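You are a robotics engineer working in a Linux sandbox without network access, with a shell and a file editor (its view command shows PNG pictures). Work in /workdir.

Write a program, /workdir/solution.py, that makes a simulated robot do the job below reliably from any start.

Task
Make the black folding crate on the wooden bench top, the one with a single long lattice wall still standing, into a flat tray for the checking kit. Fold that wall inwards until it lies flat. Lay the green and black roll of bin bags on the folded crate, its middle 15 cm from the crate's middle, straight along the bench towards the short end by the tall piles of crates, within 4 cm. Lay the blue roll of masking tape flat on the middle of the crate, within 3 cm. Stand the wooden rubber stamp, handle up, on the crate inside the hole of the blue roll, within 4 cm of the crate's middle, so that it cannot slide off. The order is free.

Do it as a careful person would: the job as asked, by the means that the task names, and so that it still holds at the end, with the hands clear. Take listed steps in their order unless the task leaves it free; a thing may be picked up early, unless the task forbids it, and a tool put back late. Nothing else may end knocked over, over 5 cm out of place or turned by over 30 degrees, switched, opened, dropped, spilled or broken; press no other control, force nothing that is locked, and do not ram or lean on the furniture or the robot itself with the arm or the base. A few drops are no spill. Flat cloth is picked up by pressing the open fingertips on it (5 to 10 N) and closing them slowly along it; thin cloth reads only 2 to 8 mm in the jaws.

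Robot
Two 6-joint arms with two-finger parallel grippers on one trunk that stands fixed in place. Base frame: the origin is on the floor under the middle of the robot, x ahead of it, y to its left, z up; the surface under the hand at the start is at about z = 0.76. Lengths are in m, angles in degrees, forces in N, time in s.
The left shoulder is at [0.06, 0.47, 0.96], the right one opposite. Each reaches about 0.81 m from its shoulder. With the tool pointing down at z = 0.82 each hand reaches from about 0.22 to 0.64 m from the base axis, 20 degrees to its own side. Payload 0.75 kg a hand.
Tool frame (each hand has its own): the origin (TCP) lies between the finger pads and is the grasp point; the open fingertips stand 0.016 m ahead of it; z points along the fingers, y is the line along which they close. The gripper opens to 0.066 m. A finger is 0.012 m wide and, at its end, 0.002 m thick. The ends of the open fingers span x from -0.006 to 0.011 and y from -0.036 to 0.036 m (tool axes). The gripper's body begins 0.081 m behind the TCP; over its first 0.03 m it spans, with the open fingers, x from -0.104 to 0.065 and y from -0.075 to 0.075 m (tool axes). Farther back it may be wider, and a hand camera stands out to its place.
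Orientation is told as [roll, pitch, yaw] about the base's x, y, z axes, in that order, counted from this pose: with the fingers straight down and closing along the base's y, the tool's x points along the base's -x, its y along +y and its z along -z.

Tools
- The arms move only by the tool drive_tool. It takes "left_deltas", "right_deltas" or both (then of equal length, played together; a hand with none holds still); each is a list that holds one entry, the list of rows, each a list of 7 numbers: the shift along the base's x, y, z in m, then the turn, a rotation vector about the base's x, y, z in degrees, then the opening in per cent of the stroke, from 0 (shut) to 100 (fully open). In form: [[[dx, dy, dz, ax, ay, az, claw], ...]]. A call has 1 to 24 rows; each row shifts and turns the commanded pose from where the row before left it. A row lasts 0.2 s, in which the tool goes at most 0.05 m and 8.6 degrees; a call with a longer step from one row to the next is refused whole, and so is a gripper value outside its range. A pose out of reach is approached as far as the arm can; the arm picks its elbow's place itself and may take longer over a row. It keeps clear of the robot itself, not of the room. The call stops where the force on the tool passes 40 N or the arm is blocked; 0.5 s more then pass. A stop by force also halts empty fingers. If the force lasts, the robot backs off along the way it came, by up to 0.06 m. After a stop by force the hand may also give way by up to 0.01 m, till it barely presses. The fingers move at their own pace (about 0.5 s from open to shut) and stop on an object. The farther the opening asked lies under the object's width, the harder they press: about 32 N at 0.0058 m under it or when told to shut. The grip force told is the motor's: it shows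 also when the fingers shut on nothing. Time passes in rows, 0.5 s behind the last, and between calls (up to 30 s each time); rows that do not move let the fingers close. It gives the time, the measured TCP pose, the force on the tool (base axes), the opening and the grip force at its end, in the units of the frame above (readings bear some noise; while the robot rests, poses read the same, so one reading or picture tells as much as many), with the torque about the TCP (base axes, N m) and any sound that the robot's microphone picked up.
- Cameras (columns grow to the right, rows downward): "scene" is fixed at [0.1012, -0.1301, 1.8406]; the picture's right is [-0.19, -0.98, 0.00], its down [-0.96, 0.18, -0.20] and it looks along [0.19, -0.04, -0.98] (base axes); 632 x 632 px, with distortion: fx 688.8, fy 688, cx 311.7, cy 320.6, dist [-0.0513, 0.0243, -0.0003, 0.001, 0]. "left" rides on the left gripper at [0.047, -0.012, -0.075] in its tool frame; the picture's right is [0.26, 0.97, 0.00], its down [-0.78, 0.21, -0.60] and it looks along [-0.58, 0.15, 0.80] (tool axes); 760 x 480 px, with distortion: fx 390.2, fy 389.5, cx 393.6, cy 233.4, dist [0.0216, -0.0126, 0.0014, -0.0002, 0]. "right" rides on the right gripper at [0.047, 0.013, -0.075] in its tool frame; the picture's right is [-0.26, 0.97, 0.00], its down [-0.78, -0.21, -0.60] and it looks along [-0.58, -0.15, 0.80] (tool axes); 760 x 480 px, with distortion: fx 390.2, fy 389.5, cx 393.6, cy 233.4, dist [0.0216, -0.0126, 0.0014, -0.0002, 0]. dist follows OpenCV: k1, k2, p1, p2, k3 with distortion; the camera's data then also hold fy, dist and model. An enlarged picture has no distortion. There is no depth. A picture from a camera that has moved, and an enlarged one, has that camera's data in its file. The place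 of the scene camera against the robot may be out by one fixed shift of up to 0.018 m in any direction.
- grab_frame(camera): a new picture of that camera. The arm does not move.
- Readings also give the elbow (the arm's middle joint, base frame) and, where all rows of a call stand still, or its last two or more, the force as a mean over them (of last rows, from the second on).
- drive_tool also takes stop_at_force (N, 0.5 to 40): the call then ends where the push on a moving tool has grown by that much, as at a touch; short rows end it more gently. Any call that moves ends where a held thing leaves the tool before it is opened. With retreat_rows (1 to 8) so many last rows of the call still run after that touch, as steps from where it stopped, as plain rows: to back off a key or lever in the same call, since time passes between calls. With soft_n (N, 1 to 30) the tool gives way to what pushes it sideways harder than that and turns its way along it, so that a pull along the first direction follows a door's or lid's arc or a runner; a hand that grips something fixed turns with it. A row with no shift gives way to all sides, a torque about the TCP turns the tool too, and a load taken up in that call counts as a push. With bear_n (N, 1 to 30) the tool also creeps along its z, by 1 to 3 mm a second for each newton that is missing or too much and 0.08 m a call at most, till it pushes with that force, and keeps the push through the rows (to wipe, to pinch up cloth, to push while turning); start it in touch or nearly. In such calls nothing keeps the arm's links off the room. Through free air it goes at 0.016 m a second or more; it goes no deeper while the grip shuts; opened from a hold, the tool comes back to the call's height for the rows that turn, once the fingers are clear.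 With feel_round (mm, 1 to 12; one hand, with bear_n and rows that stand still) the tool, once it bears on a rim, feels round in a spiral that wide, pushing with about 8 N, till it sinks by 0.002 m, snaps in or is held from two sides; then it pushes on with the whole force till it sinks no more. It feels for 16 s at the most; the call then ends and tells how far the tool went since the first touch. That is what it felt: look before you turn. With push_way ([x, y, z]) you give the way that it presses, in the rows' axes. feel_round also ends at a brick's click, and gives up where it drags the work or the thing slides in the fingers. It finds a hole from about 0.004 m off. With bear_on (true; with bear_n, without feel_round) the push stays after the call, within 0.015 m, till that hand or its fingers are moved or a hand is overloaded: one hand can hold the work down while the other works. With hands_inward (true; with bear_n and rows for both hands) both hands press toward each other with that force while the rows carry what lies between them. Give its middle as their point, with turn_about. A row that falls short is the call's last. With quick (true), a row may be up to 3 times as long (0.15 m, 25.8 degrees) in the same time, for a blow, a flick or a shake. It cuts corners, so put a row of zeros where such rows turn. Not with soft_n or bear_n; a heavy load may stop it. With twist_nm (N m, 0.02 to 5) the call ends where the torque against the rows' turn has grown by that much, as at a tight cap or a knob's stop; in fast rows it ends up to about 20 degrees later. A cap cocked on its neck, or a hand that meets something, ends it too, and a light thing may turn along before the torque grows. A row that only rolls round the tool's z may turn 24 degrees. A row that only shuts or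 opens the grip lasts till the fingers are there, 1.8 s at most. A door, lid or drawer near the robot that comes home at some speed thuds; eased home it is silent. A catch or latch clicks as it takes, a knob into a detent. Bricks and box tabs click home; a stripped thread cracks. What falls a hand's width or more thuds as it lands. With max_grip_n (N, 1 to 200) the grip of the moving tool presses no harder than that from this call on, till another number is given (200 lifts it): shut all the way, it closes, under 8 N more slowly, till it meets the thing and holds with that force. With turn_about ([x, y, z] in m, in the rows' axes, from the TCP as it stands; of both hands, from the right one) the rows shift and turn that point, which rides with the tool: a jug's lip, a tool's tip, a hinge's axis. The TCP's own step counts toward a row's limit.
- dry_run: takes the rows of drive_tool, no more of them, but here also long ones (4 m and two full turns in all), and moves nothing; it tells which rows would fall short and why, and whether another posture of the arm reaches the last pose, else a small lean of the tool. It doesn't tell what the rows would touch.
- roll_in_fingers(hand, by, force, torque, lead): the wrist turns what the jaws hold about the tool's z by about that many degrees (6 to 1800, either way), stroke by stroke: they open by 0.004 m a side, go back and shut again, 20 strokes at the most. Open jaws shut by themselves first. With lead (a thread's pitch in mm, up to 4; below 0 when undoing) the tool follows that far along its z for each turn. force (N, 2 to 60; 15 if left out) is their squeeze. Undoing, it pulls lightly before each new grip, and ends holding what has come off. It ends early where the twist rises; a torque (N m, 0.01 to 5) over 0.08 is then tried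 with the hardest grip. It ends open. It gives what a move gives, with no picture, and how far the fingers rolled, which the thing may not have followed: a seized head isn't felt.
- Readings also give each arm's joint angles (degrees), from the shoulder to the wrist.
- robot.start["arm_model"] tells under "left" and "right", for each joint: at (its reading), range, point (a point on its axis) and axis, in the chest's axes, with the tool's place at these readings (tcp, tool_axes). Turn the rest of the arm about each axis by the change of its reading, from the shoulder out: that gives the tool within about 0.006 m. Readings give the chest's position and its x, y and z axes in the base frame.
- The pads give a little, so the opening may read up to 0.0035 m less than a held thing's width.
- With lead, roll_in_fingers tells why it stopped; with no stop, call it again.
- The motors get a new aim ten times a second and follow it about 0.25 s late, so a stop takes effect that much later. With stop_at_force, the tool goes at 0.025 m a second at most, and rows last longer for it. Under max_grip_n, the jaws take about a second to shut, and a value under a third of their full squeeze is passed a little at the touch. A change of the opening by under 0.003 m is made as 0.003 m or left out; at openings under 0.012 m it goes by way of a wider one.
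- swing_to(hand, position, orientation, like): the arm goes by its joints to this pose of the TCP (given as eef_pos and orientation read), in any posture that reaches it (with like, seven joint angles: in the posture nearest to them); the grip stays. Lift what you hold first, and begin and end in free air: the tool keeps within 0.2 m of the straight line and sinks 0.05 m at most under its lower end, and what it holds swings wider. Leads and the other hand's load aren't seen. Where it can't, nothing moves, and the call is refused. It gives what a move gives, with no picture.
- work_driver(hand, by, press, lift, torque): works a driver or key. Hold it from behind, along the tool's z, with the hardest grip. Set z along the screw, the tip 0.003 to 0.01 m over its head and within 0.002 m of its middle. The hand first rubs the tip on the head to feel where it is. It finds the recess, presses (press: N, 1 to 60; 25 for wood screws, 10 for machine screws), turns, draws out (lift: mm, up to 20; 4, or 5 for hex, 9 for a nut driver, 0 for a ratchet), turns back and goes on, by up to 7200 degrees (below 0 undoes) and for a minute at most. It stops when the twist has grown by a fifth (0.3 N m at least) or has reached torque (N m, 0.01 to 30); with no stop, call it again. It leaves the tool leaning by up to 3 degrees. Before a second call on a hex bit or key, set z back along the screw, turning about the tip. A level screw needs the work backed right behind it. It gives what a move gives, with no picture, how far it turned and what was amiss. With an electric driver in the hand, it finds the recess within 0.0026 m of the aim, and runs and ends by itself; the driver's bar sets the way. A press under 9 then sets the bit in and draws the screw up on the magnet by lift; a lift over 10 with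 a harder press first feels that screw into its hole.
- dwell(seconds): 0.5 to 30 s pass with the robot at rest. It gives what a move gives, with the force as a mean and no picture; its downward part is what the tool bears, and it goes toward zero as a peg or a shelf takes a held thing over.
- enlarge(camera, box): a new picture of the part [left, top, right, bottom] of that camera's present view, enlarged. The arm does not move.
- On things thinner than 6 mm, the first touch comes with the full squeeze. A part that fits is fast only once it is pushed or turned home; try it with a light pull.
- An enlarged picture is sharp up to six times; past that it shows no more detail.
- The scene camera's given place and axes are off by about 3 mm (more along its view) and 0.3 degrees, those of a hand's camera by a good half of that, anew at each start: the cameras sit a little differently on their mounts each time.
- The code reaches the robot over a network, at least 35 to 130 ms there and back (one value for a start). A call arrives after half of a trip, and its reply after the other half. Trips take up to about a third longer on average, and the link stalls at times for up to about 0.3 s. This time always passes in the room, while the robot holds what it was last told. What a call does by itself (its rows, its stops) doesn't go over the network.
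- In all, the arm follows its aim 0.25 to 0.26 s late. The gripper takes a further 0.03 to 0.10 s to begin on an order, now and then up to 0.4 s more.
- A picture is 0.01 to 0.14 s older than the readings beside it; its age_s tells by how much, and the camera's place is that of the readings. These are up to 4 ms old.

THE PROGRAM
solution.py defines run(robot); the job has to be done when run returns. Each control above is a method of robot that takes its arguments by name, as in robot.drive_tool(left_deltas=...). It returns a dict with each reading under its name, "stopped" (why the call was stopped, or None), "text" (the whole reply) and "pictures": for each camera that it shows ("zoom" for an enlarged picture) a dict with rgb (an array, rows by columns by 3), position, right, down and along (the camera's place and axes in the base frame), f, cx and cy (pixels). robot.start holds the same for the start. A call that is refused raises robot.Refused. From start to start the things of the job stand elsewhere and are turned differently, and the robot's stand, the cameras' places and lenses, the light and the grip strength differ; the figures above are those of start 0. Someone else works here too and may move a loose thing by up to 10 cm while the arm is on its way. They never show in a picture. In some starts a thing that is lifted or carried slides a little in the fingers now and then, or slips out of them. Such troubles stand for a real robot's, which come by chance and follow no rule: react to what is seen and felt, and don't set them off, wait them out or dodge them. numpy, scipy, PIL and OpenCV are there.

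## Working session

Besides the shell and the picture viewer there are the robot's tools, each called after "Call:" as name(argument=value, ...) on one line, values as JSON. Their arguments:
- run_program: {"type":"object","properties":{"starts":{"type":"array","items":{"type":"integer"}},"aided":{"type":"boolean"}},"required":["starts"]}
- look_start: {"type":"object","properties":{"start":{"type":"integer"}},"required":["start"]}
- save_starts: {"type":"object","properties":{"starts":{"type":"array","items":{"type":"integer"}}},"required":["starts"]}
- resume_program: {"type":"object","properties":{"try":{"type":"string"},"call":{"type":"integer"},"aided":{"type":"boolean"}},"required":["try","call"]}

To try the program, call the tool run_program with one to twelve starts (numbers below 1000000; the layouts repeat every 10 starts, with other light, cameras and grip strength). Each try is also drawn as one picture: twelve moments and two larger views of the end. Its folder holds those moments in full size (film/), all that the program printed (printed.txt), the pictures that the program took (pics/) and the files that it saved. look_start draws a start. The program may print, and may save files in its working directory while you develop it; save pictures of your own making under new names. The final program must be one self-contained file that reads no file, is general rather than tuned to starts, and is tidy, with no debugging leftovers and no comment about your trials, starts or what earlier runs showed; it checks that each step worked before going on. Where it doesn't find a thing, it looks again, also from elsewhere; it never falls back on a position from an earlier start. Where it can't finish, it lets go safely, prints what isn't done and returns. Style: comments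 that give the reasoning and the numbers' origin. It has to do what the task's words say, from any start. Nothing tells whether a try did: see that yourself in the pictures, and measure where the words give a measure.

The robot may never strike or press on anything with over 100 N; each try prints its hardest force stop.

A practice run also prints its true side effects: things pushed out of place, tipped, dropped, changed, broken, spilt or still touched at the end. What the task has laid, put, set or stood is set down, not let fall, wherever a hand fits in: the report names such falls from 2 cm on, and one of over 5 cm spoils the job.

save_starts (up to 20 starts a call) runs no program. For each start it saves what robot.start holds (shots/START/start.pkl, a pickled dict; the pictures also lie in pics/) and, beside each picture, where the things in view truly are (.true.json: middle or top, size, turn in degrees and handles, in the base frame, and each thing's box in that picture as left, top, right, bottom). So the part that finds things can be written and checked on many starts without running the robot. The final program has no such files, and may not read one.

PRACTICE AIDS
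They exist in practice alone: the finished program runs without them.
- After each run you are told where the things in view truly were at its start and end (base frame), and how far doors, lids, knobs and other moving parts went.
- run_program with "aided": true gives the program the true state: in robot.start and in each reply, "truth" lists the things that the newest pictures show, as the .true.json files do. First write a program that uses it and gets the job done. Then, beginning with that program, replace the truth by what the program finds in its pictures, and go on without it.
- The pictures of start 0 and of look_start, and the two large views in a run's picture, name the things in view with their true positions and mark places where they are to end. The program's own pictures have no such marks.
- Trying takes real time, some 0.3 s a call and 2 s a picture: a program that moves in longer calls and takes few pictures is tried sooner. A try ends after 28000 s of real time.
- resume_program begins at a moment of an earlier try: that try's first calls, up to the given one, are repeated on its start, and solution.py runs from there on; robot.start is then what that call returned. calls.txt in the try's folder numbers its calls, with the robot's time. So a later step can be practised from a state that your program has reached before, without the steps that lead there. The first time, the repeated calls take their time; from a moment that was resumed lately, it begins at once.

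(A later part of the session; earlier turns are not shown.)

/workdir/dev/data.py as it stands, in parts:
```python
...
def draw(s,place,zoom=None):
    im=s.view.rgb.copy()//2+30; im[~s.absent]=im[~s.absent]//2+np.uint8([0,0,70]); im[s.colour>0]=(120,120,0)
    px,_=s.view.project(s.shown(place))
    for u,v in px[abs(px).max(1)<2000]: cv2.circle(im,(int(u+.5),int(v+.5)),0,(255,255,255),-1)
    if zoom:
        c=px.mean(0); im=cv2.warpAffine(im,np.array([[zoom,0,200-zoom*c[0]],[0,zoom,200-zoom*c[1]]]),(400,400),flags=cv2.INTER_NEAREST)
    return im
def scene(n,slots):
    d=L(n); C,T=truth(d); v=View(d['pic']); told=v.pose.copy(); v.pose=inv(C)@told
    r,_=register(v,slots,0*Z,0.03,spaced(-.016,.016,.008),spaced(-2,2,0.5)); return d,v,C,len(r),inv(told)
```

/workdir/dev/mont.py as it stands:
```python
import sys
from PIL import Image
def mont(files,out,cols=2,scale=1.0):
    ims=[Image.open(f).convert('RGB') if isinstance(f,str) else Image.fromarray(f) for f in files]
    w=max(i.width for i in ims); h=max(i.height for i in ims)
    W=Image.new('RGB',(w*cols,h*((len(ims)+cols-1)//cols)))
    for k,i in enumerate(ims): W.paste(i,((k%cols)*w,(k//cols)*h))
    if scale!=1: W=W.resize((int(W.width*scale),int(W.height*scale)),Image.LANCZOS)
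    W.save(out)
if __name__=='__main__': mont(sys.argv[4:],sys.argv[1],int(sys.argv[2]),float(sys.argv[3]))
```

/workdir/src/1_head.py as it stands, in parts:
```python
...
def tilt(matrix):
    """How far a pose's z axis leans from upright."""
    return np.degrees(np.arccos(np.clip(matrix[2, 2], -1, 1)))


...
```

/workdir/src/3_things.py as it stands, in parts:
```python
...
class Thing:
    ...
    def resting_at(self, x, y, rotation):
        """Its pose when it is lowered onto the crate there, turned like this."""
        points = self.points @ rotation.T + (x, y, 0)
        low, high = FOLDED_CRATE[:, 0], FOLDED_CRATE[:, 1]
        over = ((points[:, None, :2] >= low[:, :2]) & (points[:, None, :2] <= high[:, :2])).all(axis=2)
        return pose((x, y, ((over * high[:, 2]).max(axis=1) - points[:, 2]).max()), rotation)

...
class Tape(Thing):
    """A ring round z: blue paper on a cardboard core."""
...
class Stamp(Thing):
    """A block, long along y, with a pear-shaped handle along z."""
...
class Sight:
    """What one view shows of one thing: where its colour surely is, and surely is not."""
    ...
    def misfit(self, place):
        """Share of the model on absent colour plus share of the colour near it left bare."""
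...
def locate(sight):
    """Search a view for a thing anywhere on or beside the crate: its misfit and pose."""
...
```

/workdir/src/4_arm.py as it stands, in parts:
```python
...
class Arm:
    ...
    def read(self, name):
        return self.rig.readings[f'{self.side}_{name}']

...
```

View /workdir/pics/a.png

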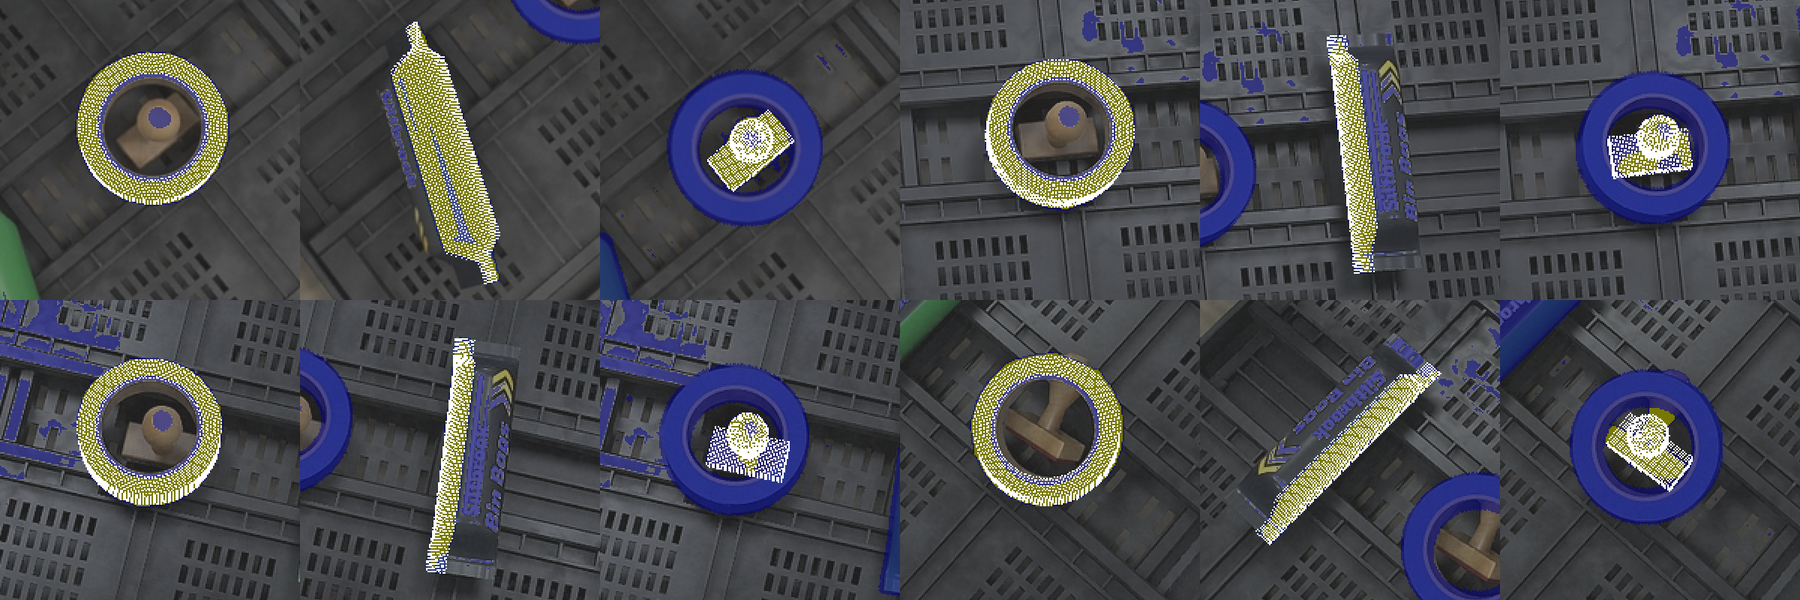

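```bash
cd /workdir; cat > dev/t.py <<'E'
exec(open('dev/data.py').read())
tape,st=Tape(),Stamp(); ims=[]
d,v,C,k,_=scene('005_start1/end0',np.r_[FAR_SLOTS,NEAR_SLOTS])
print([t for t in d['truth'] if t['name'] in('rubber stamp','masking tape')], C[:3,3]*1000)
tape.pose=locate(Sight(v,tape))[1]; si=Sight(v,st,[tape])
R=[]
for r in st.falls:
    g=st.resting_at(-0.01,0,r); P=fit(si,g,(0.05,0.05,0.05,60,60,60),scales=(10,5)); P2=fit(si,P,(0.05,0.05,0.05,60,60,60)); R.append((si.misfit(P2),si.misfit(P),tilt(P2),P2))
R.sort(key=lambda r:r[0])
for r in R[:6]: print(np.round(r[:3],2).tolist(),r[3][:3,3]*1000); ims.append(draw(si,r[3],3))
mont(ims,'pics/a.png',6,0.75)
E
N=4 python3 dev/t.py
```

```text
[{'name': 'masking tape', 'centre': [0.421, -0.162, 0.831], 'size': [0.112, 0.112, 0.025], 'yaw': -90.0, 'tilt': 19, 'foot_top_z': [0.797, 0.866]}, {'name': 'rubber stamp', 'centre': [0.395, -0.174, 0.81], 'size': [0.062, 0.032, 0.078], 'yaw': -88.0, 'tilt': 66, 'foot_top_z': [0.768, 0.851]}] [ 422. -164.  760.]
[0.0, 0.25, 59.38] [-24.8  -9.4  47.7]
[0.11, 0.47, 78.58] [-24.3  -8.2  53.3]
[0.12, 0.2, 85.4] [-22.6  -7.6  55.7]
[0.22, 0.3, 91.4] [-4.8 16.8 39.1]
[0.25, 0.32, 88.57] [-0.8 12.1 63.3]
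[0.26, 0.32, 50.1] [-6.1  0.7 72.6]
```

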